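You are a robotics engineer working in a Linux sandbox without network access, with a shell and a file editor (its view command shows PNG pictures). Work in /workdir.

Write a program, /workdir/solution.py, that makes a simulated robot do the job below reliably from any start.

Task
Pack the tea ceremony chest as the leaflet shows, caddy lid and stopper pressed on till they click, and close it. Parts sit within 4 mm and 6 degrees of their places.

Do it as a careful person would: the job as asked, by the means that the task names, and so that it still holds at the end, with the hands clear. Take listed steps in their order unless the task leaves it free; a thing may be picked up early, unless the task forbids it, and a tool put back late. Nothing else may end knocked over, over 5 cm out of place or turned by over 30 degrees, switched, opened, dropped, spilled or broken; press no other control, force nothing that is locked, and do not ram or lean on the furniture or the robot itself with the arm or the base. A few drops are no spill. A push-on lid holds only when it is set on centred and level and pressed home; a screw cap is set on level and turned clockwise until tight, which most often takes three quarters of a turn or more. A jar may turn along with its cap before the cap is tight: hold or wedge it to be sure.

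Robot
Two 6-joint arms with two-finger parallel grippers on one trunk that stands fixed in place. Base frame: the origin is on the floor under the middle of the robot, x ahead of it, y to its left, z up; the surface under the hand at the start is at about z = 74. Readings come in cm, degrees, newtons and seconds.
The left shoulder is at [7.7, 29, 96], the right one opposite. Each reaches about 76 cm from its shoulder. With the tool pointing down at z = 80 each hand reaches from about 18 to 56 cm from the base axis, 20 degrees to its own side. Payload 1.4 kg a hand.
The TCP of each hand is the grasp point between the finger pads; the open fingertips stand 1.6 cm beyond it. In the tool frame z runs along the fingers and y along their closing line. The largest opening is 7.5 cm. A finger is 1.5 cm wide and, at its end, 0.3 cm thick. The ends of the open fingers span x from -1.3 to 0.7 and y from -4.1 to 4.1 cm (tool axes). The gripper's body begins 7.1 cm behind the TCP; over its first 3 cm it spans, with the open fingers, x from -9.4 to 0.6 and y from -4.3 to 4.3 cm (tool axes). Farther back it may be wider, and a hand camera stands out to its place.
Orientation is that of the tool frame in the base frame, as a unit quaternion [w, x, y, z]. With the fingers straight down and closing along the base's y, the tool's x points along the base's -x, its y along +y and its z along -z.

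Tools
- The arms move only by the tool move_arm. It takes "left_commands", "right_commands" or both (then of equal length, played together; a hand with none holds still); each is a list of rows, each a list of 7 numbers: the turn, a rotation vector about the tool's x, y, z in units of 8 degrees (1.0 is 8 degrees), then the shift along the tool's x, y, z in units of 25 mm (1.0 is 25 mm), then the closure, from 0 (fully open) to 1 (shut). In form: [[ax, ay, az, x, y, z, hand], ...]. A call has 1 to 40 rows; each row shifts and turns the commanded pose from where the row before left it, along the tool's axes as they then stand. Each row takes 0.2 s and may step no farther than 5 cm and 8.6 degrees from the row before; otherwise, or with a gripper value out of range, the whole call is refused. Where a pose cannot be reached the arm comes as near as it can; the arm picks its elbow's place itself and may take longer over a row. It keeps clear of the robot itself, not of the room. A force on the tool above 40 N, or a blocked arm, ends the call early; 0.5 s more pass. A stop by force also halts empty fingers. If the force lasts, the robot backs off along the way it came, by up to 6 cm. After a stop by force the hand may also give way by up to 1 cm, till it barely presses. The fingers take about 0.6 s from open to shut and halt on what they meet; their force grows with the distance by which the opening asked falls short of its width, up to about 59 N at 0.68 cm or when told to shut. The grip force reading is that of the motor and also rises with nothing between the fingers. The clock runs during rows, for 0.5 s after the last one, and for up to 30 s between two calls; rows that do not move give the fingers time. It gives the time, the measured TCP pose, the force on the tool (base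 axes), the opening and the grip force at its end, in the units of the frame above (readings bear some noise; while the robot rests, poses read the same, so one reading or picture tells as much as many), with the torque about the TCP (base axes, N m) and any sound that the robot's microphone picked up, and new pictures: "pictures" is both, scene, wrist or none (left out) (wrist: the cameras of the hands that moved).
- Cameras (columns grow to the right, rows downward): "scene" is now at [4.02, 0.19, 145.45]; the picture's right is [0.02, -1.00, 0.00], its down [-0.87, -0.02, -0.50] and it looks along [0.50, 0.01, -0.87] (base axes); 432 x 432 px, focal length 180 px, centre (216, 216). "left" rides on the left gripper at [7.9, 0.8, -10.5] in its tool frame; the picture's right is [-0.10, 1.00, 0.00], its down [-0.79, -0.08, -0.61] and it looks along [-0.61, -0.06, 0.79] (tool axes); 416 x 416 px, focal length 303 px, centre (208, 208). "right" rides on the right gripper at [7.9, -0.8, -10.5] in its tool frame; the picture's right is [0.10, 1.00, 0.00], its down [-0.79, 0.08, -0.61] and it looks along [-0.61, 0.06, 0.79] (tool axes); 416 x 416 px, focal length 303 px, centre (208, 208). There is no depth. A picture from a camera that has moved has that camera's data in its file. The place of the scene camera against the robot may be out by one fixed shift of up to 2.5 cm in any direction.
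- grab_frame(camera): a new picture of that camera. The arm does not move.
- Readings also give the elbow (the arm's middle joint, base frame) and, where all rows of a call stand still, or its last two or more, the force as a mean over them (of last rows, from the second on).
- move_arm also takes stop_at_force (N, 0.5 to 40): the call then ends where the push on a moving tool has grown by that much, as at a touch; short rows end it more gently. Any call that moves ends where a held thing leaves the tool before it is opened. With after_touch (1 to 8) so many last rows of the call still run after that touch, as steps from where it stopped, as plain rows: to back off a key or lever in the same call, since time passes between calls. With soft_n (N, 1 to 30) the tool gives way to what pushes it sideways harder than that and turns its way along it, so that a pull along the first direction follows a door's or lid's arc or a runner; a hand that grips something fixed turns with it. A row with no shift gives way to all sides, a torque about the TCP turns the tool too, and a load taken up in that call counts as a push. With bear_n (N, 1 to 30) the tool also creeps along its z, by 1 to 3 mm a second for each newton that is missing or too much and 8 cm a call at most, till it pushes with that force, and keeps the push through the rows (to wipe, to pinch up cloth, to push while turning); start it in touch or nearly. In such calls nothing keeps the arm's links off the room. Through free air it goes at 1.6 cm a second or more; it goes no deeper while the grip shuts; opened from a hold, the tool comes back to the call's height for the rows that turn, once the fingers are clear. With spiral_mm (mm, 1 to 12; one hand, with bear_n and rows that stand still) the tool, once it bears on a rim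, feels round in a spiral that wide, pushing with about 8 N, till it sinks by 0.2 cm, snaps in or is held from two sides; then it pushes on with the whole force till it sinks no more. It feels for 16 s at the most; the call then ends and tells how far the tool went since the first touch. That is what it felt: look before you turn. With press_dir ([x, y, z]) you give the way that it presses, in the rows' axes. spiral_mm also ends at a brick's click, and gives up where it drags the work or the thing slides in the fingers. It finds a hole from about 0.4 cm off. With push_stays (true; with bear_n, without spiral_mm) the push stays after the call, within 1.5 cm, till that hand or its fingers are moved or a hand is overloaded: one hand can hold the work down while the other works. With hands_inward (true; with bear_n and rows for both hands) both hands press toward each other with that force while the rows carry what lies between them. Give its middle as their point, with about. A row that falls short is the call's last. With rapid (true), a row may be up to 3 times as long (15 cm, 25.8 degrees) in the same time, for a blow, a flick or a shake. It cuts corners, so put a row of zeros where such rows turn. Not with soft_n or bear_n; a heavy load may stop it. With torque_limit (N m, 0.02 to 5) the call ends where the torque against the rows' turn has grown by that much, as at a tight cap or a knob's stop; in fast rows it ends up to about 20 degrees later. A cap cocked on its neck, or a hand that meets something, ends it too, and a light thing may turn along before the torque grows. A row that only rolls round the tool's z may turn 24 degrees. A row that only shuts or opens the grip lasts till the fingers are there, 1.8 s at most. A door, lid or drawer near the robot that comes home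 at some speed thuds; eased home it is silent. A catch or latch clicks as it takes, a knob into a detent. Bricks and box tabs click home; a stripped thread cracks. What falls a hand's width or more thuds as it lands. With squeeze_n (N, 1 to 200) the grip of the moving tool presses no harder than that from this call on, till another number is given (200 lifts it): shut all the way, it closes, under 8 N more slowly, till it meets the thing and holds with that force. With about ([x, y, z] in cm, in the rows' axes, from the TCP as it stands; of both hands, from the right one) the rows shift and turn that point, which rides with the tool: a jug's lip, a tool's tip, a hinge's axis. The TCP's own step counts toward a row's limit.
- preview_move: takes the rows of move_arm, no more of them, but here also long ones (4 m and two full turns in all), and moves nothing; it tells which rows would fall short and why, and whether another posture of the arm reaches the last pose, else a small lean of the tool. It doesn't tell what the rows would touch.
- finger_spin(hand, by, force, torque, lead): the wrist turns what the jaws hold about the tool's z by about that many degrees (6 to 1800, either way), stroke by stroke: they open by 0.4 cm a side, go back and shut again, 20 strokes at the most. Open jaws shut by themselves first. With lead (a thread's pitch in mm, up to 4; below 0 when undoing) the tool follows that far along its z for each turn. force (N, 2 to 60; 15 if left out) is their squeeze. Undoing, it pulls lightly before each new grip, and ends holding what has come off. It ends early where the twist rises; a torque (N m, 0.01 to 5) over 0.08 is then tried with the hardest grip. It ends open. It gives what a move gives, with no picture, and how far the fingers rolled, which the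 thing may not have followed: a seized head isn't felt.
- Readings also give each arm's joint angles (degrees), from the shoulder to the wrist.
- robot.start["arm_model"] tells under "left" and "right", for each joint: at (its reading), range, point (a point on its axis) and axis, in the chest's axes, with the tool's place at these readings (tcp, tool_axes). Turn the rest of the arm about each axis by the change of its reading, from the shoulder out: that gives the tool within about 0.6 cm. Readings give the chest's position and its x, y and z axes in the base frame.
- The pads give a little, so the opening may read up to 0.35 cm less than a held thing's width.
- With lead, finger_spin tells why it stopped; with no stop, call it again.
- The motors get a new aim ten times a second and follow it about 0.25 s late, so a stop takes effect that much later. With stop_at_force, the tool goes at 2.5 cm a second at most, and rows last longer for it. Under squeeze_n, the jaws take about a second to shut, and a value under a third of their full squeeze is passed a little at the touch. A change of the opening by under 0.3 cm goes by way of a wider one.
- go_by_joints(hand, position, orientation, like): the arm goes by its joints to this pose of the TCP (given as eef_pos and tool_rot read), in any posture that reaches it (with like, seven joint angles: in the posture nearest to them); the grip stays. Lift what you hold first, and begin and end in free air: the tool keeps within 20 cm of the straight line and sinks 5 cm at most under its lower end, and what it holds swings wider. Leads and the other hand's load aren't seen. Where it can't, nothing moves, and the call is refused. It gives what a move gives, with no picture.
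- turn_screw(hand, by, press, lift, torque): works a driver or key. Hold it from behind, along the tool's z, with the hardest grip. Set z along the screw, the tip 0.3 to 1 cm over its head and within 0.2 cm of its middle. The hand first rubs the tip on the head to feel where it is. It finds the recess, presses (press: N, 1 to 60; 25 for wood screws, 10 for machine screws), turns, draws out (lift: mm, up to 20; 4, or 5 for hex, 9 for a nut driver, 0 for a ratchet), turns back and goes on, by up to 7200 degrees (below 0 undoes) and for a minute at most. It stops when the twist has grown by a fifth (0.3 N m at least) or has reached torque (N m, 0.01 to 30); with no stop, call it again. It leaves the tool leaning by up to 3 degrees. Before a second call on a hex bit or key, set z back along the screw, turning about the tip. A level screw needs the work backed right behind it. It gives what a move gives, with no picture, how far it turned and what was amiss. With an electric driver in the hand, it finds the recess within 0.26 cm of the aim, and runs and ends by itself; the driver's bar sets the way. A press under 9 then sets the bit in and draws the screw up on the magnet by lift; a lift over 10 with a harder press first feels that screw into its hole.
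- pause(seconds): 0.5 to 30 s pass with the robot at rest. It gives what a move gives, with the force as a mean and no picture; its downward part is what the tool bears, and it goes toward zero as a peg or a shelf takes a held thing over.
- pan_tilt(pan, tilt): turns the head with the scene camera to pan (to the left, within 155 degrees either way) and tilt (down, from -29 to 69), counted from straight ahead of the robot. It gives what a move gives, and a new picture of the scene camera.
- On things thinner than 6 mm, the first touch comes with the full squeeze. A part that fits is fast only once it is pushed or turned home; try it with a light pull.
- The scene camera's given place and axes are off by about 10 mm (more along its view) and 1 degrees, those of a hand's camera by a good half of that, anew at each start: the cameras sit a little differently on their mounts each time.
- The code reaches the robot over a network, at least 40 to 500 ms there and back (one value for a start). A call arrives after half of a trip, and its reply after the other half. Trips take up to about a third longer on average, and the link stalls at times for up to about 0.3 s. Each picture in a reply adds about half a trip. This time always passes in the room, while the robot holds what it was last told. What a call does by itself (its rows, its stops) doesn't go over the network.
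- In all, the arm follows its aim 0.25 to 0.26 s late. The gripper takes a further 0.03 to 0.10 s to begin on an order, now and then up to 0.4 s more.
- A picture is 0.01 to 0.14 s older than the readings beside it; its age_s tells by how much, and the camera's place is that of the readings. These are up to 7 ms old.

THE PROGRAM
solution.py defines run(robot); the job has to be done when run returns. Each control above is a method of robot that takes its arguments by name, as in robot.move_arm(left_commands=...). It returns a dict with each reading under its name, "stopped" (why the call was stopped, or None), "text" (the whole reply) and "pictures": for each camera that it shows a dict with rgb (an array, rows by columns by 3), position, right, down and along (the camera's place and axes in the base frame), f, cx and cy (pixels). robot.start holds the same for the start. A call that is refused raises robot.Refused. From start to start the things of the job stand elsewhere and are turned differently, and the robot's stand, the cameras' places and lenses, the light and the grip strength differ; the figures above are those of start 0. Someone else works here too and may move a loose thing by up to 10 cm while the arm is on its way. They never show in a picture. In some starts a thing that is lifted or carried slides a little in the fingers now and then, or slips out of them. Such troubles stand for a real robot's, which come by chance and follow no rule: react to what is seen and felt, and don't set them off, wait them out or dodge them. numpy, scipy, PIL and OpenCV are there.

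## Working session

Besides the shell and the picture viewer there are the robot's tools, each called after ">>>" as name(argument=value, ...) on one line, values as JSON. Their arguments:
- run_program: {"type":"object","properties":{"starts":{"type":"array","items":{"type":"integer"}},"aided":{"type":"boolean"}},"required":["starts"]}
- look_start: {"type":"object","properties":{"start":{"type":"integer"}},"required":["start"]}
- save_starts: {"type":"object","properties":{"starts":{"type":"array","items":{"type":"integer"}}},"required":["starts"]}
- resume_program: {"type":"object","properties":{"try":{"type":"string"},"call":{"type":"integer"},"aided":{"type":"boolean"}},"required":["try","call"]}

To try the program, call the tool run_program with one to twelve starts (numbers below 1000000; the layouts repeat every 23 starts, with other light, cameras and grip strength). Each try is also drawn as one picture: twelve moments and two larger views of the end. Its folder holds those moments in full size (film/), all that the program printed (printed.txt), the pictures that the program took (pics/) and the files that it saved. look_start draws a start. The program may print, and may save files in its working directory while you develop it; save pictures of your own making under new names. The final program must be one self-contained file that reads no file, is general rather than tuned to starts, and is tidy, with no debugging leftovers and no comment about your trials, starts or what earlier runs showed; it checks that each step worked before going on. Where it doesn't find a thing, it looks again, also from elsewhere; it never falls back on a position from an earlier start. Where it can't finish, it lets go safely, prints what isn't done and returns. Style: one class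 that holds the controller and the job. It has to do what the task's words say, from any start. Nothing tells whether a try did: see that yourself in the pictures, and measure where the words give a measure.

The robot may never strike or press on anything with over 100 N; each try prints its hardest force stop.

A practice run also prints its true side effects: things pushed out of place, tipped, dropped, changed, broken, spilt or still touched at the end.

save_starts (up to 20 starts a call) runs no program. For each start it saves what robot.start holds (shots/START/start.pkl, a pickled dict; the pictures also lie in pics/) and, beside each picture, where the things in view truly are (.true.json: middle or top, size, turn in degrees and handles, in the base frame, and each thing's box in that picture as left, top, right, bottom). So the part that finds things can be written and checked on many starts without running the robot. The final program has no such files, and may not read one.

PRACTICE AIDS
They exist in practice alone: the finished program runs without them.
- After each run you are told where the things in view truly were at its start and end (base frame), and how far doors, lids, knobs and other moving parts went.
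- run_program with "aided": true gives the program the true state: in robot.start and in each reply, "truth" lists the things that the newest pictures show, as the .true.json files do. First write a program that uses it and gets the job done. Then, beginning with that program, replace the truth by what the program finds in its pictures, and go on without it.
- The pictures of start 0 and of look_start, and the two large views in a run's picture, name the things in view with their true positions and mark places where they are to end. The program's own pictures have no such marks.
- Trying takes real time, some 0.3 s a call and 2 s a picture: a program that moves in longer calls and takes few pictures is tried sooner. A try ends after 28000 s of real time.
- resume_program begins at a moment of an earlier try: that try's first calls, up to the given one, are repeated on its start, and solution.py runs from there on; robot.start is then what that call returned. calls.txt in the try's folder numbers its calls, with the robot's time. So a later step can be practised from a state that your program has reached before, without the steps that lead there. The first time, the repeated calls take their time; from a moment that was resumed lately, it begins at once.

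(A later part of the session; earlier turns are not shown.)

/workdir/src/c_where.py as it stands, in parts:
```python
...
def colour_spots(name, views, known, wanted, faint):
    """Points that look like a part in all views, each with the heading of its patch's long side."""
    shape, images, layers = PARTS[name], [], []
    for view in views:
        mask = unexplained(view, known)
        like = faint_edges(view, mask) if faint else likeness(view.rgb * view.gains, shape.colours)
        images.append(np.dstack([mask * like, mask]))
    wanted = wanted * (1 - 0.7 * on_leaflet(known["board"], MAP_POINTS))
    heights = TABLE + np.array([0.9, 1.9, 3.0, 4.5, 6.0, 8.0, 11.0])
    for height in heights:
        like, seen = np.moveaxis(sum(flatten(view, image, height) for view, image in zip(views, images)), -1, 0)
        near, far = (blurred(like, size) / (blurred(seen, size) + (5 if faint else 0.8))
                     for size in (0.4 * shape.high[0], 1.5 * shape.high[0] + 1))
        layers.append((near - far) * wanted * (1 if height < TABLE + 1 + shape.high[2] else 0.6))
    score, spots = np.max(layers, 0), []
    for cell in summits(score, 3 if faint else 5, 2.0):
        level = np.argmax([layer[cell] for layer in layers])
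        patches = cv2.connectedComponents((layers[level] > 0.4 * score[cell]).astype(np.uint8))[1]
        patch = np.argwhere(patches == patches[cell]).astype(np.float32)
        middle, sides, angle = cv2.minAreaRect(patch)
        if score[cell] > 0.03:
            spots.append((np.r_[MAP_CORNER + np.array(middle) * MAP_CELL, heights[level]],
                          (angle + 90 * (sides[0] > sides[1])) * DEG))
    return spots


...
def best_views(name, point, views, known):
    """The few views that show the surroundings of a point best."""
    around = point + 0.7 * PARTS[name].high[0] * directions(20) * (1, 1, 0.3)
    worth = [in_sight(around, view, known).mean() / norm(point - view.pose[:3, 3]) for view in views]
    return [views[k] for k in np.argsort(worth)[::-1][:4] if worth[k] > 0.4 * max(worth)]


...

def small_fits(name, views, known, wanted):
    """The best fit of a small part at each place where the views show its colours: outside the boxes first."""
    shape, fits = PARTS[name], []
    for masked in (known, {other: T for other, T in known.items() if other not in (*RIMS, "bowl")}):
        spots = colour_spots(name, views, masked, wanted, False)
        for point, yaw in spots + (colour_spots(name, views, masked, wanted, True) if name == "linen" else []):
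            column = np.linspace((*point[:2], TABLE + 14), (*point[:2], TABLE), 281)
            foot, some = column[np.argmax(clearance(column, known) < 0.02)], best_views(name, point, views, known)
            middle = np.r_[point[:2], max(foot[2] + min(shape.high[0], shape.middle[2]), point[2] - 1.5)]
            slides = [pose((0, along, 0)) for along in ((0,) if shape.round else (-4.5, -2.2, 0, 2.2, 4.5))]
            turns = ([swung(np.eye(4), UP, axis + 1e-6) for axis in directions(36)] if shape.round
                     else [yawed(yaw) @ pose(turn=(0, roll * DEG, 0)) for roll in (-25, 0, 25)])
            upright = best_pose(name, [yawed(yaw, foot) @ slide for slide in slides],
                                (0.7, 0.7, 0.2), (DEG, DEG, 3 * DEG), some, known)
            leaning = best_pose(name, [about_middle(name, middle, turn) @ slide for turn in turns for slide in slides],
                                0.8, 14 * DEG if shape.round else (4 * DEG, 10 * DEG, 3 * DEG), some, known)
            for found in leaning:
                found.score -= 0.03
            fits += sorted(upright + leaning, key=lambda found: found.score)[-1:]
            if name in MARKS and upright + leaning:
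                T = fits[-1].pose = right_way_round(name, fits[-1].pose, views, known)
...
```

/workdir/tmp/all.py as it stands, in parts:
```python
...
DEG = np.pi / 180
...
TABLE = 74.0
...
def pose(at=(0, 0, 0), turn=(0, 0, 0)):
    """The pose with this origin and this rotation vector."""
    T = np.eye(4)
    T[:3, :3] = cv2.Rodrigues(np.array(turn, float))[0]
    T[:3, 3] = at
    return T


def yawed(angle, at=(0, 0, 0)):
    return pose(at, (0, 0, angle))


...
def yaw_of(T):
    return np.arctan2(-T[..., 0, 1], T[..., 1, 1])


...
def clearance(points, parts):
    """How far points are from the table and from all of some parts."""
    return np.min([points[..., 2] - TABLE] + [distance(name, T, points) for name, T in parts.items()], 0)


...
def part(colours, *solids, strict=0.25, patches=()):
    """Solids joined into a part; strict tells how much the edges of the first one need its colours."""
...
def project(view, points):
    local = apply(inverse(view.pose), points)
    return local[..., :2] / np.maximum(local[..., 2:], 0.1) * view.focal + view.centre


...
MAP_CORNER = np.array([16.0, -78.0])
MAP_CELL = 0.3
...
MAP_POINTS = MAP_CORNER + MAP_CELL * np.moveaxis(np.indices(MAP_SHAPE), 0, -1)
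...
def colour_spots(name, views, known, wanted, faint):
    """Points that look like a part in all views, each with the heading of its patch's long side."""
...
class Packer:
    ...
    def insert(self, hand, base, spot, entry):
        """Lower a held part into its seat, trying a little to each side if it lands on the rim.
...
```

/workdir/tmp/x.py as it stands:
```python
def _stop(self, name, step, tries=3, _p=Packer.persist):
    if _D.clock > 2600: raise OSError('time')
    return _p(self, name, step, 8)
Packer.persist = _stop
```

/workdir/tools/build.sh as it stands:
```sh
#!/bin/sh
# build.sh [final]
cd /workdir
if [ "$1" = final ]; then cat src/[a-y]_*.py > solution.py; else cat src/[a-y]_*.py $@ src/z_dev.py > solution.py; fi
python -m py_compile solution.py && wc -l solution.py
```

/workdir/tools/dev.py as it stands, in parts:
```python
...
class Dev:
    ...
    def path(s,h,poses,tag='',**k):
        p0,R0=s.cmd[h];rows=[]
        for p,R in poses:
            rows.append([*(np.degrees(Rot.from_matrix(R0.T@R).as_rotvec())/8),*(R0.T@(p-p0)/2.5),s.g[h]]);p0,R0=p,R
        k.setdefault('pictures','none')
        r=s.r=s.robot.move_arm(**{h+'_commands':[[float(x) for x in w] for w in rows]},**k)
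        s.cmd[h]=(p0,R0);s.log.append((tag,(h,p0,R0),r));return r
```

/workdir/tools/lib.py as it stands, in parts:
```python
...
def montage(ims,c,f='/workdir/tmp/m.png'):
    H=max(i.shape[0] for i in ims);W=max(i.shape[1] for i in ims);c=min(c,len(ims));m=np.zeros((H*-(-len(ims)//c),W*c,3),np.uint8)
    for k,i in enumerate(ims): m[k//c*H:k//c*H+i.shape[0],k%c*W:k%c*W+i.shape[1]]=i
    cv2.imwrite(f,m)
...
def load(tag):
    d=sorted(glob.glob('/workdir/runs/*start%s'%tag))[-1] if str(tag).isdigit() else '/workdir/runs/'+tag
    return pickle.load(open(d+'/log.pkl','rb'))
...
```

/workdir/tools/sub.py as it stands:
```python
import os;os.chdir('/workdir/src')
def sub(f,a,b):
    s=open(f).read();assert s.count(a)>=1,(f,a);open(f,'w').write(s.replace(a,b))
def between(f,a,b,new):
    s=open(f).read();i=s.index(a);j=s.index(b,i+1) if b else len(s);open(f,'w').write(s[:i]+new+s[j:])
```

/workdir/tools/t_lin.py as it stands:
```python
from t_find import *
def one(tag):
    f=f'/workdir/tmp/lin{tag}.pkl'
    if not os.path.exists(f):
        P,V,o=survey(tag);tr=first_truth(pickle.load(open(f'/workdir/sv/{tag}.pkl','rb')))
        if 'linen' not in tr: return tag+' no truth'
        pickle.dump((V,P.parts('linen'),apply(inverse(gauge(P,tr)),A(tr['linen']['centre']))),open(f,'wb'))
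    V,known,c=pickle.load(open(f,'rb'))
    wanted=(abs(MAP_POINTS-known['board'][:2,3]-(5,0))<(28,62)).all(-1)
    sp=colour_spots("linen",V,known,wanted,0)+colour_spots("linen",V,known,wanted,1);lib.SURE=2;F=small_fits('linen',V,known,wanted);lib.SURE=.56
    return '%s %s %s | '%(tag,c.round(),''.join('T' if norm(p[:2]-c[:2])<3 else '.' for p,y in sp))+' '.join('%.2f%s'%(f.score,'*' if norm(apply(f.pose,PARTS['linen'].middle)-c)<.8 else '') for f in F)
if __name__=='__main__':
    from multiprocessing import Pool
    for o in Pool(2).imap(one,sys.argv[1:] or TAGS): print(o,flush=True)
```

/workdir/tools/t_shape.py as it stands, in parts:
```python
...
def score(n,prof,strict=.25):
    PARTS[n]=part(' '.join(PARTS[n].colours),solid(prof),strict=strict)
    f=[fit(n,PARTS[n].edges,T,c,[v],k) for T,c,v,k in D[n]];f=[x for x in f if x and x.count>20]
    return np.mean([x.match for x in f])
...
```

```bash
cd /workdir; cat src/y_job.py src/i_handle.py
```

```text
    # ------------------------------------------------------------------------------- job

    def persist(self, name, step, tries=14):
        """Repeat a step on a part till it reports success, putting things right after each mishap."""
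        troubled = False
        for _ in range(tries):
            try:
                if troubled:
                    self.recover()
                troubled = False
                if name in self.missing:
                    self.search(name)
                if step(name):
                    return
            except self.troubles as trouble:
                print("Trying again:", trouble)
                troubled = True
        raise RuntimeError("the %s could not be brought to its place" % name)

    def recover(self):
        """Leave both hands empty and clear of the parts, and find the chest if it is not where it was."""
        for hand, arm in self.arms.items():
            if self.held(hand) and arm.sliding:
                self.let_go(hand, "board")
            self.lift(hand, self.safe_height() + 5 + 5 * bool(self.held(hand)) - self.at(hand)[2, 3])
        if self.box in self.missing:
            self.search(self.box)
        for hand in SIDE:
            if self.held(hand):
                self.set_aside(hand)

    def clear_away(self, name):
        """Move a part out of the area that is kept free.  True once it is out."""
        if sample(free_map({}, self.reserved), map_pixels(apply(self.at(name), PARTS[name].points))).min() > 0.7:
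            return True
        spots = [inverse(self.at("board")) @ T for T, _ in stages(name, np.eye(4), self.parts(name), self.reserved)]
        return self.move(name, "board", spots)

    def make_room(self, name, way):
        """Clear the loose parts out of the way along which an open box is to slide."""
        outline = apply(self.at(name), PARTS[name].points)
        self.reserved = [np.vstack([outline, outline + way])]
        for other in reversed(PLACES):
            if other not in (name, *self.done):
                self.persist(other, self.clear_away)

    def bring_in_reach(self, name):
        """Help a part that no grip brings to its place: draw the chest nearer, or else the part."""
        if not self.done or self.draw_near(self.box):
            if name != "tier":
                self.rake(name)
            elif self.draw_near(name):
                self.make_room(name, (-8, 2, 0))

    def draw_near(self, name):
        """Slide an open box by its wall towards the spot where the hands reach it best.  True if it is there."""
        start, (target, within) = self.at(name), WORK_SPOTS["chest" if name == self.box else name]
        room, outline = free_map(self.parts(name, *self.contents(name)), []), PARTS[name].points

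        def cost(T):
            return max(norm(T[:2, 3] - target) - within, 0) + 0.1 * norm((T - start)[:2, 3])

        def free(T):
            spare = sample(room, map_pixels(np.linspace(apply(start, outline), apply(T, outline), 12))).min(1)
            return (spare > np.minimum(1, spare[0] - 0.3 + np.linspace(0, 0.15, 12) * norm((T - start)[:2, 3]))).all()

        yaw, height = (yaw_of(self.at("board")), start[2, 3]) if name == self.box else (yaw_of(start), TABLE + 1)
        goals = [yawed(turn, (*(start[:2, 3] + (x, y)), height))
                 for x in range(-24, 11) for y in range(-14, 15) for turn in (yaw, yaw_of(start))]
        goal = next(filter(free, sorted(goals, key=cost)), start)
        if cost(start) < max(cost(goal) + 1.2, 3):
            return True
        plan = self.plan(name, [goal], sliding=True)
        if plan is None:
            self.lose(name, "cannot be gripped by its wall")
        if self.pick(name, plan):
            tool = goal @ inverse(self.nodes[name].local)
            self.line(plan.hand, placed(tool, np.r_[tool[:2, 3], self.at(plan.hand)[2, 3]]), speed=0.25, free=False)
            self.let_go(plan.hand, "board")
            if not self.confirm(name, self.look(plan.hand)):
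                self.lose(name, "is not where it was left")
        return False

    def place(self, name):
        """What a part goes into, and its pose there.

        In the bowl, which has some play in its ring, that is halfway between the middles of the two.
        Once it has clicked on, the cap carries the caddy.
        """
        base, at, _ = PLACES[name]
        if name == "cap" and self.clicked(name):
            base, at = "bowl", np.add(at, PLACES["caddy"][1])
        if base == "bowl":
            at = at + apply(inverse(self.at(base)) @ self.at("chest"), np.array(PLACES[base][1])) * (0.5, 0.5, 0)
        return base, pose(at)

    def sits(self, name):
        """Look whether a part is at its place.  In the bowl nothing guides it, so a few tries go into centring it."""
        if misfit(name, self.at(name), self.at(PLACES[name][0]) @ pose(PLACES[name][1]))[0] > 1.5:
            return False
        self.shake(self.box, 0.05)
        views = self.look(*SIDE)
        if self.confirm(self.box, views) is False and name != "lid":
            self.lose(self.box, "is not where it was")
        if not self.confirm(name, views):
            self.search(name)
        base, spot = self.place(name)
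        shape, error = PARTS[name], inverse(self.at(base) @ spot) @ self.at(name)
        limit = min(0.11 + 0.04 * self.landings[name] + 0.08 * (name == "cap"), 0.32) if base == "bowl" else 0.36
        return (norm(apply(error, shape.middle)[:2]) < limit and misfit(name, error, np.eye(4))[1] < 5 * DEG
                and apply(error, shape.points)[:, 2].max() < shape.points[:, 2].max() + 0.28)

    def pack(self, name):
        """Take a part a step towards its place in the chest.  True once it is seen, or heard, to sit there."""
        if name == "stopper" and self.clicked(name):
            return True
        if self.sits(name):
            if name not in CLICKING or self.clicked(name):
                return True
            if self.press_on(name):
                return False
        if self.box == "chest" and norm(self.at("chest")[:2, 3] - self.chest_left_at) > 3:
            if not self.draw_near("chest"):
                return False
            self.chest_left_at = self.at("chest")[:2, 3]
        base, spot = self.place(name)
        self.landings[name] += self.move(name, base, [spot])
        return False

    def work(self):
        self.survey()
        self.make_room("chest", (WORK_SPOTS["chest"][0][0] - self.at("chest")[0, 3], 0, 0))
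        for name in PLACES:
            self.persist(name, self.pack)
            self.done.append(name)
            if name == "tier":
                self.attach("tier", "board")
                self.rest("tier", self.at("tier"))
                self.attach("chest", "tier")
                self.box = "tier"

    def withdraw(self):
        """Put down what a hand still holds, and take both hands clear of the work."""
        with suppress(*self.troubles):
            self.recover()
        for hand in sorted(SIDE, key=lambda hand: self.state.q[hand][0]):
            with suppress(*self.troubles):
                for name in self.contents(hand)[:1]:
                    depth = depth_under(name, self.at(name), self.parts(name))
                    self.line(hand, shifted(self.at(hand), -depth * UP), speed=0.2, free=False)
                    self.let_go(hand, "board")
                self.park(hand)


def run(robot):
    packer = Packer(robot)
    try:
        packer.work()
        print("The chest is packed and closed.")
    except packer.troubles as trouble:
        print("Stopped: %s.  Not done: %s." % (trouble, ", ".join(name for name in PLACES if name not in packer.done)))
    packer.withdraw()
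    # -------------------------------------------------------------------------- handling

    def widest(self, name, tool, width):
        """The widest useful opening with which the fingers have room round a part."""
        openings = np.minimum(width + np.array([2.4, 1.7, 1.2, SLACK]), WIDE)
        points = apply(tool, np.array([hand_balls(opening)[:-len(HAND_BALLS), :3] for opening in openings]))
        room = np.array([distance(other, T, points).min(1) for other, T in self.parts(name).items()])
        return openings[(room > np.minimum(0.3, room[:, -1:] - 0.05)).all(0).argmax()]

    def lift(self, hand, height):
        """Go straight up, by so much or as far as the arm can."""
        ends = [shifted(self.at(hand), rise * UP) for rise in np.arange(0.5, height + 0.3, 0.5)]
        able = np.cumprod([joint_room(self.motor_joints(hand, T)) > DEG and body_gaps(T, OPEN_HAND).min() > 0 for T in ends]).sum()
        if able:
            self.line(hand, ends[able - 1], free=False)

    def pick(self, name, plan):
        """Take hold of a part as planned.  False if it turns out to lie elsewhere."""
        hand, planned = plan.hand, self.at(name)
        tool, rise = planned @ plan.tool, rise_for(name, planned, self.parts(name))
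        self.arms[hand].opening = self.widest(name, tool, plan.width)
        self.travel(hand, shifted(tool, rise * UP))
        for height in (1.6, 0):
            self.shake(name, 0.05)
            if self.confirm(name, self.look(hand), 0.6 if height and name != self.last_found else 0.4) is False:
                self.lose(name, "is not where it was")
            off, angle = misfit(name, self.at(name), planned)
            goal = shifted(self.at(name) @ plan.tool, height * way_out(tool))
            if off > 0.7 or angle > 10 * DEG or joint_room(self.motor_joints(hand, goal)) < DEG:
                self.lift(hand, tool[2, 3] + rise - self.at(hand)[2, 3])
                return False
            self.line(hand, goal)
        for _ in range(2):
            self.settle(hand, self.at(name) @ plan.tool, PAD, (0.08, 0.04, DEG, DEG), 4)
            if norm(apply(self.at(hand) - self.at(name) @ plan.tool, PAD)) < 0.4:
                break
        else:
            self.mishaps.append(tool)
            self.lose(name, "is blocked from this side")
        self.set_opening(hand, 0)
        width = self.state.opening[hand]
        if not max(plan.width - 0.7, 0.05) < width < plan.width + 0.5:
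            self.set_opening(hand, max(width, plan.width) + SLACK)
            self.mishaps.append(tool)
            self.lose(name, "was missed by the fingers")
        error = twist_of(inverse(self.at(hand)) @ self.at(name) @ plan.tool)
        self.put(name, self.at(hand) @ nudge(error * [1, 0, 1, 0, 1, 0]) @ inverse(plan.tool), hand)
        self.shake(name, 0.22)
        if name == "bowl":
            self.loosen(name, 0.05, 7 * DEG, self.at(hand) @ pose(PAD))
        self.arms[hand].width, self.arms[hand].sliding = width, plan.sliding
        return True

    def let_go(self, hand, carrier):
        """Open the fingers round the part that they hold and draw them off it."""
        name = self.held(hand)
        self.relax(hand)
        self.attach(name, carrier)
        self.set_opening(hand, self.widest(name, self.at(hand), self.state.opening[hand] + 0.2))
        if abs(self.at(hand)[2, 1]) > 0.3:
            self.line(hand, shifted(self.at(hand), 2.5 * way_out(self.at(hand))), speed=0.2, free=False)
        self.lift(hand, max(4.5, rise_for(name, self.at(name), self.parts(name)) - 1))
        self.shake(name, 0.2)

    def set_down(self, hand, base, goal):
        """Bring a held part to a pose in the frame of another.  False if the present grip doesn't allow it.

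        A part that sits so deep in the fingers that they would land first is let go a little higher.
        """
        name = self.held(hand)
        entry = 0 if base in ("board", "bowl") else PLACES[name][2]
        for _ in range(3):
            parts = self.parts(name)
            rise = rise_for(name, self.at(base) @ goal, parts)
            for drop in (0, 0.2) if entry else (0, 0.2, 0.5, 1.0):
                spots = shifted(goal, drop * UP) @ symmetries(name)
                prices = self.prices(hand, self.tool_for(name, base, spots), self.arms[hand].width + SLACK, rise, parts, TIGHT)
                if np.isfinite(prices.min()):
                    break
            else:
                return False
            spot = spots[prices.argmin()]
            planned = self.tool_for(name, base, spot)
            self.travel(hand, shifted(planned, rise * UP))
            if base != "board":
                self.witness(hand, [shifted(planned, height * UP) for height in (entry + 0.3, -0.5, rise / 2)])
            self.shake(name, 0.12)
            self.look_again(name, base)
            if norm(apply(self.tool_for(name, base, spot), PAD) - apply(planned, PAD)) < 0.7:
                break
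        self.line(hand, *(self.tool_for(name, base, spot, height) for height in (rise - 0.7, entry + 0.7)))
        self.look_again(name, base)
        if base == "board":
            self.line(hand, self.tool_for(name, base, spot, -0.15), speed=0.2, free=False)
        else:
            self.insert(hand, base, spot, entry)
        self.let_go(hand, "board" if base == "board" else self.box)
        return True

    def tool_for(self, name, base, spot, height=0.0):
        """The tool pose that has a held part so high over a spot in the frame of another."""
        return shifted(self.at(base) @ spot @ inverse(self.nodes[name].local), height * UP)

    def look_again(self, name, base):
        """See anew how a part lies in its hand, and where the one is that it goes into."""
        hand = self.nodes[name].parent
        views = self.look(hand) if base == "board" else self.look(OTHER[hand], hand)
        if base != "board" and self.confirm(self.box, views) is False:
            self.lose(self.box, "is not where it was")
        for other in [name] if base in ("board", self.box) else [base, name]:
            self.confirm(other, views)

    def witness(self, hand, tools):
        """Bring the other hand's camera to watch this hand's part at the first of some poses, clear of them all."""
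        name = self.held(hand)
        points = apply(tools[0] @ self.nodes[name].local, PARTS[name].points[::6])
        self.watch(OTHER[hand], points, name, eyes=[apply(tools[0], self.nodes[hand + " camera"].local[:3, 3])],
                   others=[self.reach(hand, tool) for tool in tools])

    def insert(self, hand, base, spot, entry):
        """Lower a held part into its seat, trying a little to each side if it lands on the rim.

        The part passes the rim by the shoulder alone, so that the other joints' friction cannot lead it astray.
        """
        name = self.held(hand)
        foot = UP * PARTS[name].high[2] * (spot[2, 2] < 0)
        tolerances = (0.03, 0.15, DEG, 3 * DEG) if PARTS[name].round else (0.03, 0.15, 0.6 * DEG, 0.25 * DEG)
        for attempt, aside in enumerate(DITHER):
            point = apply(self.nodes[name].local, foot)
            swing = self.levers(hand, point)[:3, 1]
            slant = swing / swing[2]
            for _ in range(3):
                hover = shifted(self.tool_for(name, base, spot, entry), aside + 0.35 * slant)
                self.settle(hand, hover, point, tolerances, 8, slant)
                self.look_again(name, base)
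                miss = apply(self.at(name) - self.at(base) @ spot, foot) - entry * UP - aside
                if norm(miss - miss[2] * slant) < 0.06:
                    break
            tool = self.tool_for(name, base, spot)
            drop = np.eye(6)[1] * (tool[2, 3] + entry - 0.2 - self.at(hand)[2, 3]) / swing[2]
            self.follow({hand: [self.state.q[hand] + share * drop for share in (0.3, 0.65, 1)]}, False)
            self.mark("dipped", hand, tool)
            for depth in (0.75, 1.1) if entry else ():
                self.line(hand, shifted(tool, (entry - depth) * UP), speed=0.2, free=False)
                self.mark("lowered", hand, tool)
                if self.at(hand)[2, 3] < tool[2, 3] + entry - 0.3:
                    break
            if self.at(hand)[2, 3] < tool[2, 3] + entry - 0.3 or not entry or name in CLICKING:
                if self.at(hand)[2, 3] > tool[2, 3] + 0.1:
                    self.line(hand, shifted(tool, -0.15 * UP), speed=0.2, free=False)
                    self.mark("home", hand, tool)
                seated = self.at(hand)[2, 3] < tool[2, 3] + 0.2 + 0.1 * attempt
                if name not in CLICKING or self.press(hand, name, 14) or seated:
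                    return
                self.relax(hand)
                self.shake(name, 0.15)
            self.lift(hand, 0.7)
        self.mishaps.append(tool)
        raise RuntimeError("the %s does not go into its seat" % name)

    def clicked(self, name):
        return self.clicks > CLICKING.index(name)

    def press(self, hand, name, most):
        """Press straight down on a part, harder and harder, up to so many newtons.  True once it clicks."""
        q, per_newton = self.state.q[hand], -0.01 * self.levers(hand, PAD)[2] / STIFFNESS
        for force in np.arange(3.5, most + 1, 3.5):
            if not self.clicked(name):
                self.send({hand: list(np.linspace(self.arms[hand].command, q + force * per_newton, 4)[1:])})
                self.mark("press %d" % force, hand, self.at(name))
        return self.clicked(name)

    def press_on(self, name):
        """Press a lid or stopper that sits on its place home with the shut fingertips."""
        top = apply(self.at(name), UP * PARTS[name].high[2])
        tools = np.array([aim(top, heading * DEG, pitch * DEG) @ pose(-TIP) for heading in range(0, 360, 15) for pitch in (0, 10, 20)])
        prices = np.array([self.prices(hand, tools, 0, 6, self.parts(name)) for hand in SIDE])
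        side, way = np.unravel_index(prices.argmin(), prices.shape)
        hand, tool = list(SIDE)[side], inverse(self.at(name)) @ tools[way]
        self.arms[hand].opening = 0.1
        self.travel(hand, shifted(tools[way], 6 * UP))
        for height in (1.5, 0.3):
            self.confirm(name, self.look(hand))
            self.line(hand, shifted(self.at(name) @ tool, height * UP))
        self.settle(hand, shifted(self.at(name) @ tool, 0.3 * UP), TIP, (0.06, 0.15, 2 * DEG, 3 * DEG), 4)
        self.line(hand, shifted(self.at(name) @ tool, -0.15 * UP), speed=0.2, free=False)
        self.press(hand, name, 25)
        self.relax(hand)
        self.lift(hand, 6)
        return self.sits(name) and self.clicked(name)

    def mark(self, what, hand, tool):
        pass

    def move(self, name, base, spots):
        """Take a part one move nearer to one of some spots in the frame of another.  True once it is there."""
        plan = self.plan(name, [self.at(base) @ spot for spot in spots])
        if plan is None:
            self.bring_in_reach(name)
            return False
        if not self.pick(name, plan):
            return False
        self.lift(plan.hand, rise_for(name, self.at(name), self.parts(name)))
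        self.confirm(name, self.look(plan.hand))
        base = base if plan.last else "board"
        if self.set_down(plan.hand, base, spots[plan.number] if plan.last else inverse(self.at(base)) @ plan.target):
            if base == "board":
                self.see_resting(name, plan.hand, self.at(name) @ inverse(plan.target) @ plan.rest)
            return plan.last
        self.set_aside(plan.hand)
        return False

    def see_resting(self, name, hand, T):
        """See how a part has come to rest that a hand has just left at about this pose."""
        tipped = misfit(name, self.at(name), T)[1] > 10 * DEG
        self.rest(name, T)
        if tipped or not self.confirm(name, self.look(hand)):
            self.search(name)

    def set_aside(self, hand):
        """Set a held part down on any free spot."""
        name = self.held(hand)
        for T, _ in stages(name, self.at(name), self.parts(name), self.reserved):
            if self.set_down(hand, "board", inverse(self.at("board")) @ T):
                return
        raise RuntimeError("there is no room to set the %s down" % name)

    def rake(self, name):
        """Draw a part that is too far off to grip nearer, with the shut fingers laid over it."""
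        points, parts = apply(self.at(name), PARTS[name].points), self.parts(name)
        middle = points.mean(0)
        hand = min(SIDE, key=lambda hand: norm(middle - shoulder(hand)))
        bearing, radius = to_polar(hand, pose(middle))[:2]
        out = yawed(bearing)[:3, 0]
        edge = np.r_[middle[:2], points[:, 2].max() - 0.55] + out * ((points - middle) @ out).max()
        beyond = np.repeat([1.2, 0.6, 0, -0.8, -1.6], 12)
        turns = [pose(turn=np.cross(out, UP) * lean * DEG) @ aim((0, 0, 0), bearing + heading * DEG, pitch * DEG)
                 for lean in (45, 50, 55) for heading in (-90, 90) for pitch in (5, 15)] * 5
        tools = np.array([placed(turn, edge + far * out) @ pose((0, 0, -1.55)) for turn, far in zip(turns, beyond)])
        prices = self.prices(hand, tools, 0, 4, parts) - 3 * beyond
        if radius < 58 or np.isinf(prices.min()):
            self.lose(name, "lies where no grip brings it to its place")
        tool = tools[prices.argmin()]
        way = 0.5 * np.cumprod([clearance(points - far * out + 0.5 * UP, parts).min() > 0.3
                                for far in np.arange(1, 9, 0.5)]).sum()
        self.arms[hand].opening = 0
        self.travel(hand, shifted(tool, 4 * UP))
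        self.confirm(name, self.look(hand))
        tool = shifted(tool, np.clip(apply(self.at(name), PARTS[name].points).mean(0) - middle, -1, 1) - 0.3 * UP)
        self.line(hand, tool, shifted(tool, -way * out), speed=0.2, free=False)
        self.lift(hand, 6)
        self.search(name)
```

```bash
cd /workdir/tools; cat lib.py | head -60; cat ../src/b_parts.py; cat > /tmp/l36.py <<'E'
import sys; sys.path.insert(0,'/workdir/tools')
from t_find import *
V,known,c=pickle.load(open('/workdir/tmp/lin36.pkl','rb'))
wanted=(abs(MAP_POINTS-known['board'][:2,3]-(5,0))<(28,62)).all(-1)
for f in (0,1): print([(p.round(1),round(y/DEG)) for p,y in colour_spots("linen",V,known,wanted,f)])
print(c, known['board'][:3,3], yaw_of(known['board'])/DEG)
ims=[]
for v in V:
    px=project(v,c[None])[0]
    if (px>0).all() and (px<416).all() and (c-v.pose[:3,3])@v.pose[:3,2]>0:
        im=np.clip(v.rgb*(0.5+0.5*v.clear[...,None]),0,255).astype(np.uint8).copy();cv2.circle(im,tuple(int(a) for a in px),30,(255,0,0),1);ims.append(im)
print(len(ims))
ims=ims[:8]
while len(ims)%4: ims.append(0*ims[0])
cv2.imwrite('/workdir/tmp/m.png',np.vstack([np.hstack(ims[i:i+4]) for i in range(0,len(ims),4)])[...,::-1])
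E
rm -f ../tmp/m.png; python /tmp/l36.py
```

```text
import sys,glob,pickle,time,os
sys.path.insert(0,'/workdir/tools')
os.environ['OMP_NUM_THREADS']='1';os.environ['OPENBLAS_NUM_THREADS']='1'
_s=''.join(open(f).read() for f in sorted(glob.glob('/workdir/src/[a-y]_*.py')));open('/workdir/tmp/all.py','w').write(_s);exec(compile(_s,'/workdir/tmp/all.py','exec'));cv2.setNumThreads(1)
np.set_printoptions(precision=2,suppress=True,linewidth=170)
A=np.array
def overlay(view,traces,s=2,crop=None):
    im=cv2.resize(view.rgb.clip(0,255).astype(np.uint8),None,fx=s,fy=s,interpolation=cv2.INTER_CUBIC)[:,:,::-1].copy()
    for t in traces:
        for u,o in zip(t.pixels,t.outline):
            x,y=np.round((u+.5)*s-.5).astype(int);im[y:y+1+(s>1.5),x:x+1+(s>1.5)]=(255,0,255) if o else (255,255,0)
    return im
def montage(ims,c,f='/workdir/tmp/m.png'):
    H=max(i.shape[0] for i in ims);W=max(i.shape[1] for i in ims);c=min(c,len(ims));m=np.zeros((H*-(-len(ims)//c),W*c,3),np.uint8)
    for k,i in enumerate(ims): m[k//c*H:k//c*H+i.shape[0],k%c*W:k%c*W+i.shape[1]]=i
    cv2.imwrite(f,m)
def qpose(r,h):
    from scipy.spatial.transform import Rotation as Rot
    w,x,y,z=r[h+'_tool_rot'];return pose(r[h+'_eef_pos'],Rot.from_quat([x,y,z,w]).as_rotvec())
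def rawview(pic,T):
    cl=np.pad(np.ones(np.array(pic['rgb'].shape[:2])-6,np.float32),3)
    return Record(rgb=cv2.GaussianBlur(pic['rgb'].astype(np.float32),(0,0),.6),pose=T,focal=pic['f'],centre=A([pic['cx'],pic['cy']])-.5,clear=cl,gains=np.ones(3))

SH={'tea chest':'chest','matcha bowl':'bowl','purple pad':'pad','red caddy':'caddy','black tube':'tube','bamboo whisk':'whisk','blue sweets jar':'jar','pink holder':'holder','linen roll':'linen','upper tier':'tier','scoop case':'case','folded hand fan':'fan','chest lid':'lid','caddy lid':'cap','straw stopper':'stopper','green work board':'board'}
def load(tag):
    d=sorted(glob.glob('/workdir/runs/*start%s'%tag))[-1] if str(tag).isdigit() else '/workdir/runs/'+tag
    return pickle.load(open(d+'/log.pkl','rb'))
def first_truth(l):
    T={}
    for n,k,r in l[::-1]:
        for t in r.get('truth') or []:
            if t['name'] in SH: T[SH[t['name']]]=t
    return T
def tpose(n,t):
    z=t['foot_top_z'][0];return yawed((t['yaw']+90)*DEG*(not PARTS[n].round),[*t['centre'][:2],z])

sys.modules['__main__'].Refused=type('Refused',(Exception,),{})
PARTS = {
    "board": part("green", block(17, 0, 1, stretch=20, looks=[(0, 0.99), (17, 1), (0, 1.01)]),
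                  ring(1.0, 1.38, 1, 1.78, at=(-11.6, -17.05)), ring(0.62, 1.0, 1, 1.48, at=(-4.5, -32.6)), strict=0.95),
    "chest": part("wood", solid([(0, 0), (7.5, 0), (7.5, 8.6), (7.0, 8.6), (7.0, 0.62), (0, 0.62)], stretch=3.6),
                  ring(2.34, 2.74, 0.7, 1.22, at=(0, 5.2)), ring(2.09, 2.49, 0.7, 1.22, at=(3.3, -6.6)),
                  ring(1.99, 2.39, 0.7, 1.22, at=(-3.3, -7.0)), ring(1.39, 1.79, 0.7, 1.22, at=(-4.0, -1.8))),
    "tier": part("wood", solid([(0, 0), (6.85, 0), (6.85, 0.6), (7.5, 0.6), (7.5, 3.2), (6.9, 3.2), (6.9, 0.62),
                                (0, 0.62)], stretch=3.6), block(0.3, 0.7, 2.48, stretch=5.7),
                 *(ring(1.05, 1.35, 0.7, 1.12, at=(x, 0), stretch=7.6, gap=6) for x in (-3.6, 3.6))),
    "lid": part("wood", solid([(0, 0), (6.8, 0), (6.8, 0.6), (7.5, 0.6), (7.5, 1.2), (0, 1.2)], stretch=3.6),
                block(0.74, 1.2, 2.6, stretch=3.7)),
    "bowl": part("celadon", solid([(0, 0), (2.25, 0), (2.25, 0.7), (3.55, 1.35), (4.47, 2.6), (4.72, 4.0), (4.8, 5.4),
                                   (4.74, 5.54), (4.6, 5.6), (4.46, 5.54), (4.4, 5.4), (4.3, 4.0), (4.0, 2.8),
                                   (3.3, 1.8), (2.9, 1.6), (0, 1.6)])),
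    "pad": part("purple", block(2.1, 0, 0.88)),
    "jar": part("blue", solid([(0, 0), (1.9, 0), (1.88, 2.7), (1.54, 3.5), (1.0, 4.0), (1.0, 5.0), (0.67, 5.0),
                               (0.67, 0.3), (0, 0.3)])),
    "caddy": part("red tea", solid([(0, 0), (1.64, 0), (2.08, 0.7), (2.28, 2.0), (2.3, 2.71), (1.95, 2.72),
                                    (1.63, 3.05), (1.63, 3.1), (0, 3.1)]), patches=ends("red", "tea", 3.1)),
    "cap": part("red", solid([(0, 0.6), (2.0, 0.6), (2.0, 0), (2.33, 0), (2.34, 0.8), (2.04, 1.58), (0.9, 1.88),
                              (0, 2.0)]), patches=ends("red", "red", 2.0)),
    "fan": part("orange", block(0.9, 0, 1.6, stretch=7.6), patches=[
        patch("wood straw" if x and y > 0 else "orange", (0.9 * x, y, 0.8 + 0.8 * z), (0, 1.6, 0), (x, 0, z))
        for y in (-5.5, 5.5) for x, z in ((1, 0), (-1, 0), (0, 1), (0, -1))]),
    "holder": part("pink", solid([(0, 0), (1.31, 0), (1.3, 3.96), (0.99, 3.96), (0.99, 0.6), (0.8, 0.4), (0, 0.4)])),
    "case": part("brown", solid([(0, 0), (0.66, 0), (0.86, 0.22), (0.86, 1.44), (0.66, 1.66), (0, 1.66)], stretch=7.57),
                 block(0.66, 1.5, 1.69, stretch=0.87, looks=[(0, 1.68), (0.66, 1.69), (0, 1.7)])),
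    "tube": part("black grey", solid([(0, 0), (1.99, 0), (1.99, 5.0), (1.69, 5.0), (1.69, 0.6), (1.5, 0.4), (0, 0.4)]),
                 patches=ends("grey", "black", 5.0)),
    "whisk": part("straw", solid([(0, 0), (1.0, 0), (1.35, 0.35), (1.5, 0.95), (1.35, 1.9), (0.9, 3.5), (0.89, 6.8),
                                  (0, 6.8)]), strict=0.15),
    "stopper": part("straw", solid([(0, 0), (0.55, 0), (0.55, 0.68), (0.88, 0.68), (0.89, 2.2), (0, 2.2)])),
    "linen": part("white", block(0.86, 0, 6.0), strict=0.12),
}

# The wooden boxes, each with the height of its upper rim.
RIMS = {"chest": 8.6, "tier": 3.2, "lid": 1.2}

# Parts that are the same either way up.
REVERSIBLE = ("pad", "linen")

# Marks on top that tell which way round a part lies: their y, and their shade in millimetre cells
# as seen from the robot.  They are the fan's rivet and the writing on the case.
MARKS = {
    "fan": (7.5, ["########", "###++###", "##.  .##", "#+    +#", "#+    +#", "##.  .##", "###++###", "########"]),
    "case": (0.0, ["   .++..++.  .+ .+    ", "  .+######+..+#++#++. ", "    +####.  +####++++ ",
                   "    .####+   +###. .+ ", "  .+######+..###++.++ ", "  .+######+.+##+..+++ ",
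                   "   .++###+. +#+   .++ ", "   .++++++. .++   .++ ", "   ..++. ..  .+  .++. "]),
}


[(array([69.4, 26.2, 74.9]), 90), (array([43.6, 30. , 80. ]), 180), (array([24.7, 11.1, 78.5]), 15), (array([ 24.1, -19.7,  80. ]), 180), (array([76.2, 49.2, 80. ]), 153)]
[(array([68.8, 26.6, 74.9]), 90), (array([ 59.6, -13.4,  80. ]), 180), (array([ 25.5, -25.9,  74.9]), 10)]
[ 25.16 -21.9   77.  ] [43.65  1.71 74.  ] -0.19763544877896297
7
```

View /workdir/tmp/m.png

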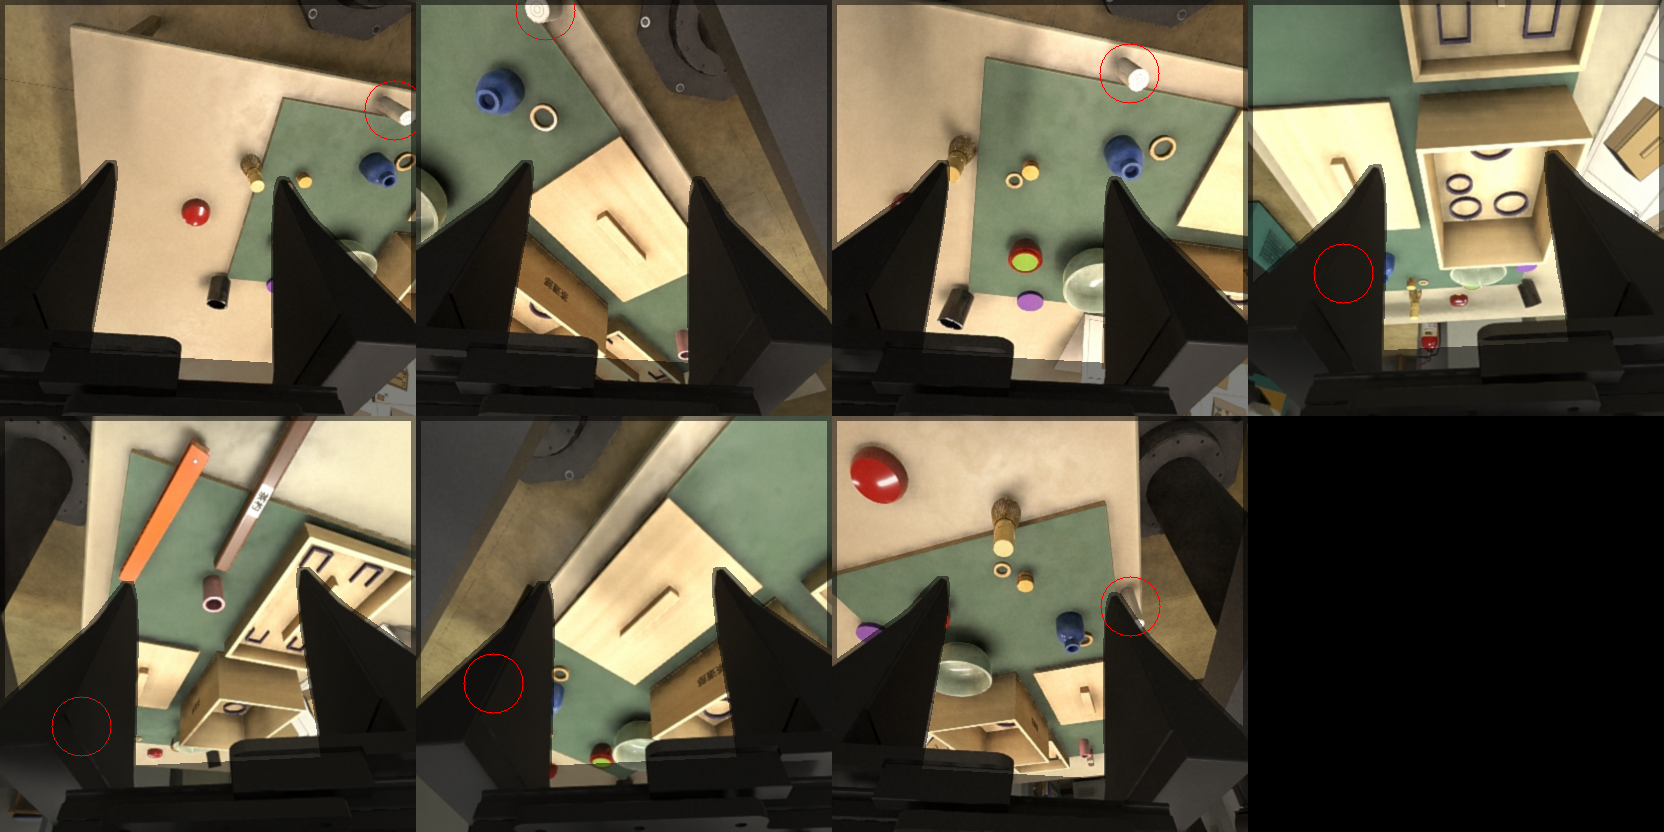

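```bash
cd /workdir/tools; cat > /tmp/l36.py <<'E'
import sys; sys.path.insert(0,'/workdir/tools')
from t_find import *
V,known,c=pickle.load(open('/workdir/tmp/lin36.pkl','rb'))
wanted=(abs(MAP_POINTS-known['board'][:2,3]-(5,0))<(28,62)).all(-1)
s=lib.summits;S=[]
def sm(score,*a):
    r=s(score,*a);S.append(score);print([(MAP_POINTS[k].round(1),round(float(score[k]),3)) for k in r]);return r
lib.summits=sm
for f in (0,1): colour_spots("linen",V,known,wanted,f)
ims=[]
for sc in S:
    im=cv2.cvtColor(np.clip(sc*1000,0,255).astype(np.uint8),cv2.COLOR_GRAY2BGR);p=((c[:2]-MAP_CORNER)/MAP_CELL).astype(int);cv2.circle(im,(int(p[1]),int(p[0])),12,(0,0,255),1);ims.append(cv2.resize(im,None,fx=2,fy=2))
montage(ims,1)
E
rm -f ../tmp/m.png; python /tmp/l36.py; cat ev.sh n.sh; ./n.sh 029_start36 | head -40
```

```text
[(array([67.3, 25.8]), 0.475), (array([43.9, 27.6]), 0.414), (array([24.1, 11.7]), 0.375), (array([ 24.4, -21. ]), 0.352), (array([76.3, 49.2]), 0.31)]
[(array([67.3, 26.4]), 0.275), (array([ 60.7, -12.6]), 0.202), (array([ 24.7, -21.6]), 0.184)]
#!/bin/sh
# ev.sh run [first last]: main events
awk -v a=${2:-0} -v b=${3:-99999} '$1+0>=a && $1+0<=b' /workdir/runs/$1/notes.txt | grep -e " pick " -e ERR -e searched -e "SITS.*False" -e ODD -e rake -e REFUSED -e NOWATCH | sed -E 's/ [0-9]+s +/ /; s/\[ +/[/g; s/ +\]/]/g; s/ +/ /g; s/([0-9]{2}\.[0-9])[0-9]/\1/g; s/,//g; s/ out of the fingers//' | sed -E "s,ODD .*stopped in (row [0-9]+).*held thing.*,left \1," | cut -c1-150
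#!/bin/sh
# n.sh run [first last]: short notes
awk -v a=${2:-0} -v b=${3:-99999} '$1+0>=a && $1+0<=b' /workdir/runs/$1/notes.txt | grep -v -e " cand " -e clear_away -e "see chest" | sed -E 's/ [0-9]+s +/ /; s/\[ +/[/g; s/ +\]/]/g; s/ +/ /g; s/([ [-])0\.([0-9])/\1.\2/g'
23 pick lid left h2.3 p15 last at [34.12 1.76 74.97] t0 TRUE [35.0, 2.0, 76.3] 0
26 see lid True l80/270 
28 see lid True l86/260 
30 settle 1 [-.02 .05 0.]
31 picked lid True w 1.56
33 see lid True l81/197 
37 see lid True l74/197 
39 see lid True l73/197 
44 see lid True l78/271 
44 == tube pack
44 pick chest left h7.0 p25 last at [52.12 1.7 75.03] t0 TRUE [53.0, 2.0, 79.3] 0
53 settle 3 [-.03 -.02 .03]
54 picked chest True w .57
59 pick tube right h3.7 p45 last at [61.85 -36.31 74.43] t17 TRUE [63.2, -36.3, 76.9] 17
62 see tube True r78/173 
64 see tube True r83/186 
69 settle 4 [.09 -.04 .1]
70 picked tube True w 3.91
72 see tube True r85/153 
72 park left 15
79 see tube True l98/12 r85/152 bel [.09 -.15 9.53] t2.2 TRUE [.08 -.06 9.48] t1
82 see tube True l81/27 r85/152 bel [-.03 .05 1.35] t1.4 TRUE [-.11 .14 1.28] t0
90 settle 8 [-.06 -.04 -.15]
92 see tube True l83/30 r81/153 bel [.05 .11 .74] t0.3 TRUE [-.01 .24 .68] t2
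100 settle 8 [-.08 -.17 -.12]
102 see tube True l84/28 r84/152 bel [.06 -.03 .82] t0.6 TRUE [-.01 .14 .68] t2
103 settle 1 [.01 -.07 -.1]
105 see tube True l82/29 r85/153 bel [.12 .03 .85] t0.6 TRUE [.09 .14 .78] t2
106 @dipped tool [-.09 -.07 .5] F [-1.0, -2.7, .5] bel [-.08 -.08 .5] t0.5 TRUE [-.11 .04 .48] t2
107 @lowered tool [-.03 .07 -.05] F [.4, .9, 1.6] bel [-.02 .06 -.05] t0.2 TRUE [-.11 .14 -.02] t2
112 see tube True l83/56 r85/137 bel [.02 .08 -.01] t1.2 TRUE [-.13 .09 -.02] t0
112 SITS tube True bel [.02 .08 -.01] t1.2 TRUE [-.13 .09 -.02] t0
112 == bowl pack
112 pick bowl right h4.7 p25 last at [50.34 -17.85 75.02] t0 TRUE [51.3, -17.5, 77.8] 0
115 see bowl True r82/121 
117 see bowl True r69/216 
119 settle 1 [-0. -.02 -.04]
120 picked bowl True w .46
122 see bowl True r69/189 
128 see bowl True l77/154 r67/194 bel [.33 -.77 8.91] t3.4 TRUE [.35 -.81 8.38] t4
```

View /workdir/tmp/m.png

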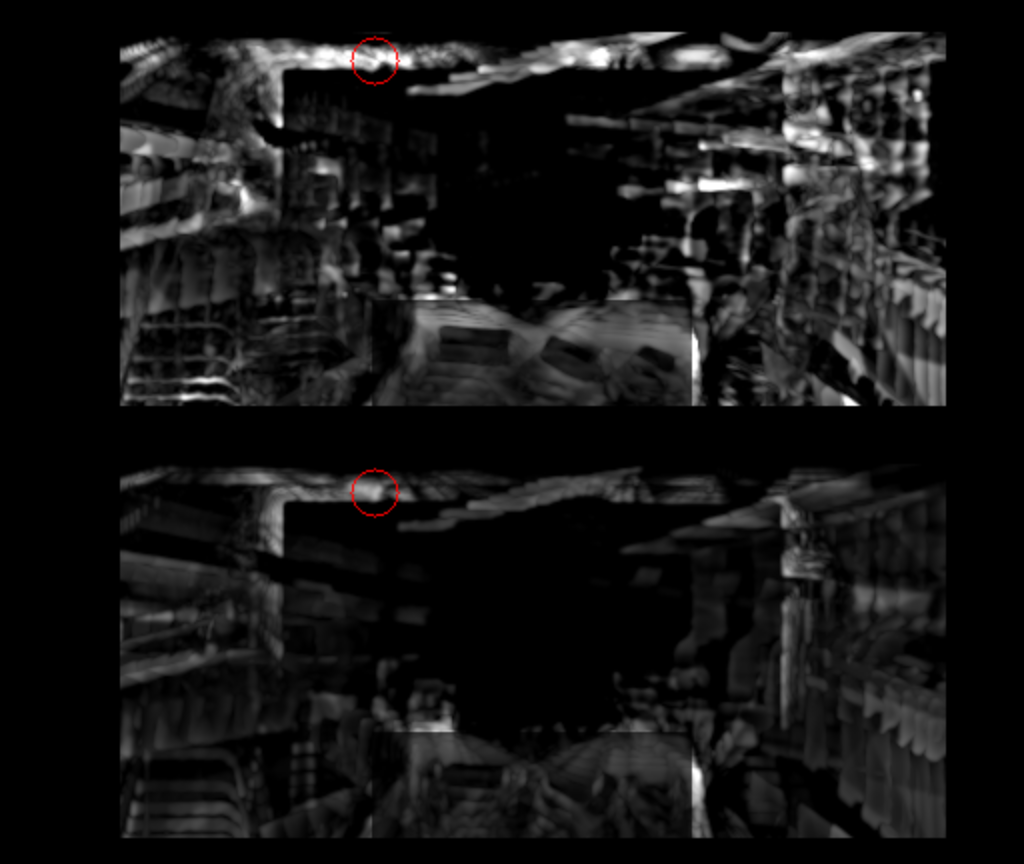

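```bash
cd /workdir/src; PYTHONPATH=../tools python - <<'E'
from sub import *
f='c_where.py'
sub(f,'''    """Points that look like a part in all views, each with the heading of its patch's long side."""''','''    """Patches that look like a part in all views: each with its middle, the heading of its long side, and its peak."""''')
sub(f,'''(angle + 90 * (sides[0] > sides[1])) * DEG))''','''(angle + 90 * (sides[0] > sides[1])) * DEG, MAP_POINTS[cell]))''')
sub(f,'''        for point, yaw in spots + (colour_spots(name, views, masked, wanted, True) if name == "linen" else []):
            column = np.linspace((*point[:2], TABLE + 14), (*point[:2], TABLE), 281)
            foot, some = column[np.argmax(clearance(column, known) < 0.02)], best_views(name, point, views, known)
''','''        for point, yaw, peak in spots + (colour_spots(name, views, masked, wanted, True) if name == "linen" else []):
            foot, some = footing(point, known), best_views(name, point, views, known)
''')
sub(f,'''[yawed(yaw, foot) @ slide for slide in slides],''','''[yawed(yaw, foot) @ slide for slide in slides] + [yawed(yaw, footing(peak, known))],''')
sub(f,'''def small_fits(''','''def footing(point, known):
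    """Where something that is lowered at this x and y meets the table or a known part."""
    column = np.linspace((*point[:2], TABLE + 14), (*point[:2], TABLE), 281)
    return column[np.argmax(clearance(column, known) < 0.02)]


def small_fits(''')
E
cd ../tools; sed -i 's/for p,y in sp/for p,y,k in sp/' t_lin.py; grep -l colour_spots *.py; time python t_lin.py 36 13
```

```text
t_lin.py
36 [ 25. -22.  77.] ...T.... | 0.30 0.17 0.24 0.28 0.08 0.28 0.24 0.69*
13 [ 25. -22.  77.] T.....T. | 0.78* 0.36 0.15 0.22 0.19 0.32 0.75* 0.21
real	0m53.909s
user	1m4.367s
sys	0m0.872s
```

```bash
cd /workdir; tools/build.sh tmp/x.py; df -h /workdir | tail -1; du -sh runs
```

```text
2389 solution.py
/dev/vda        252G   14G   68G  17% /
9.6G	runs
```

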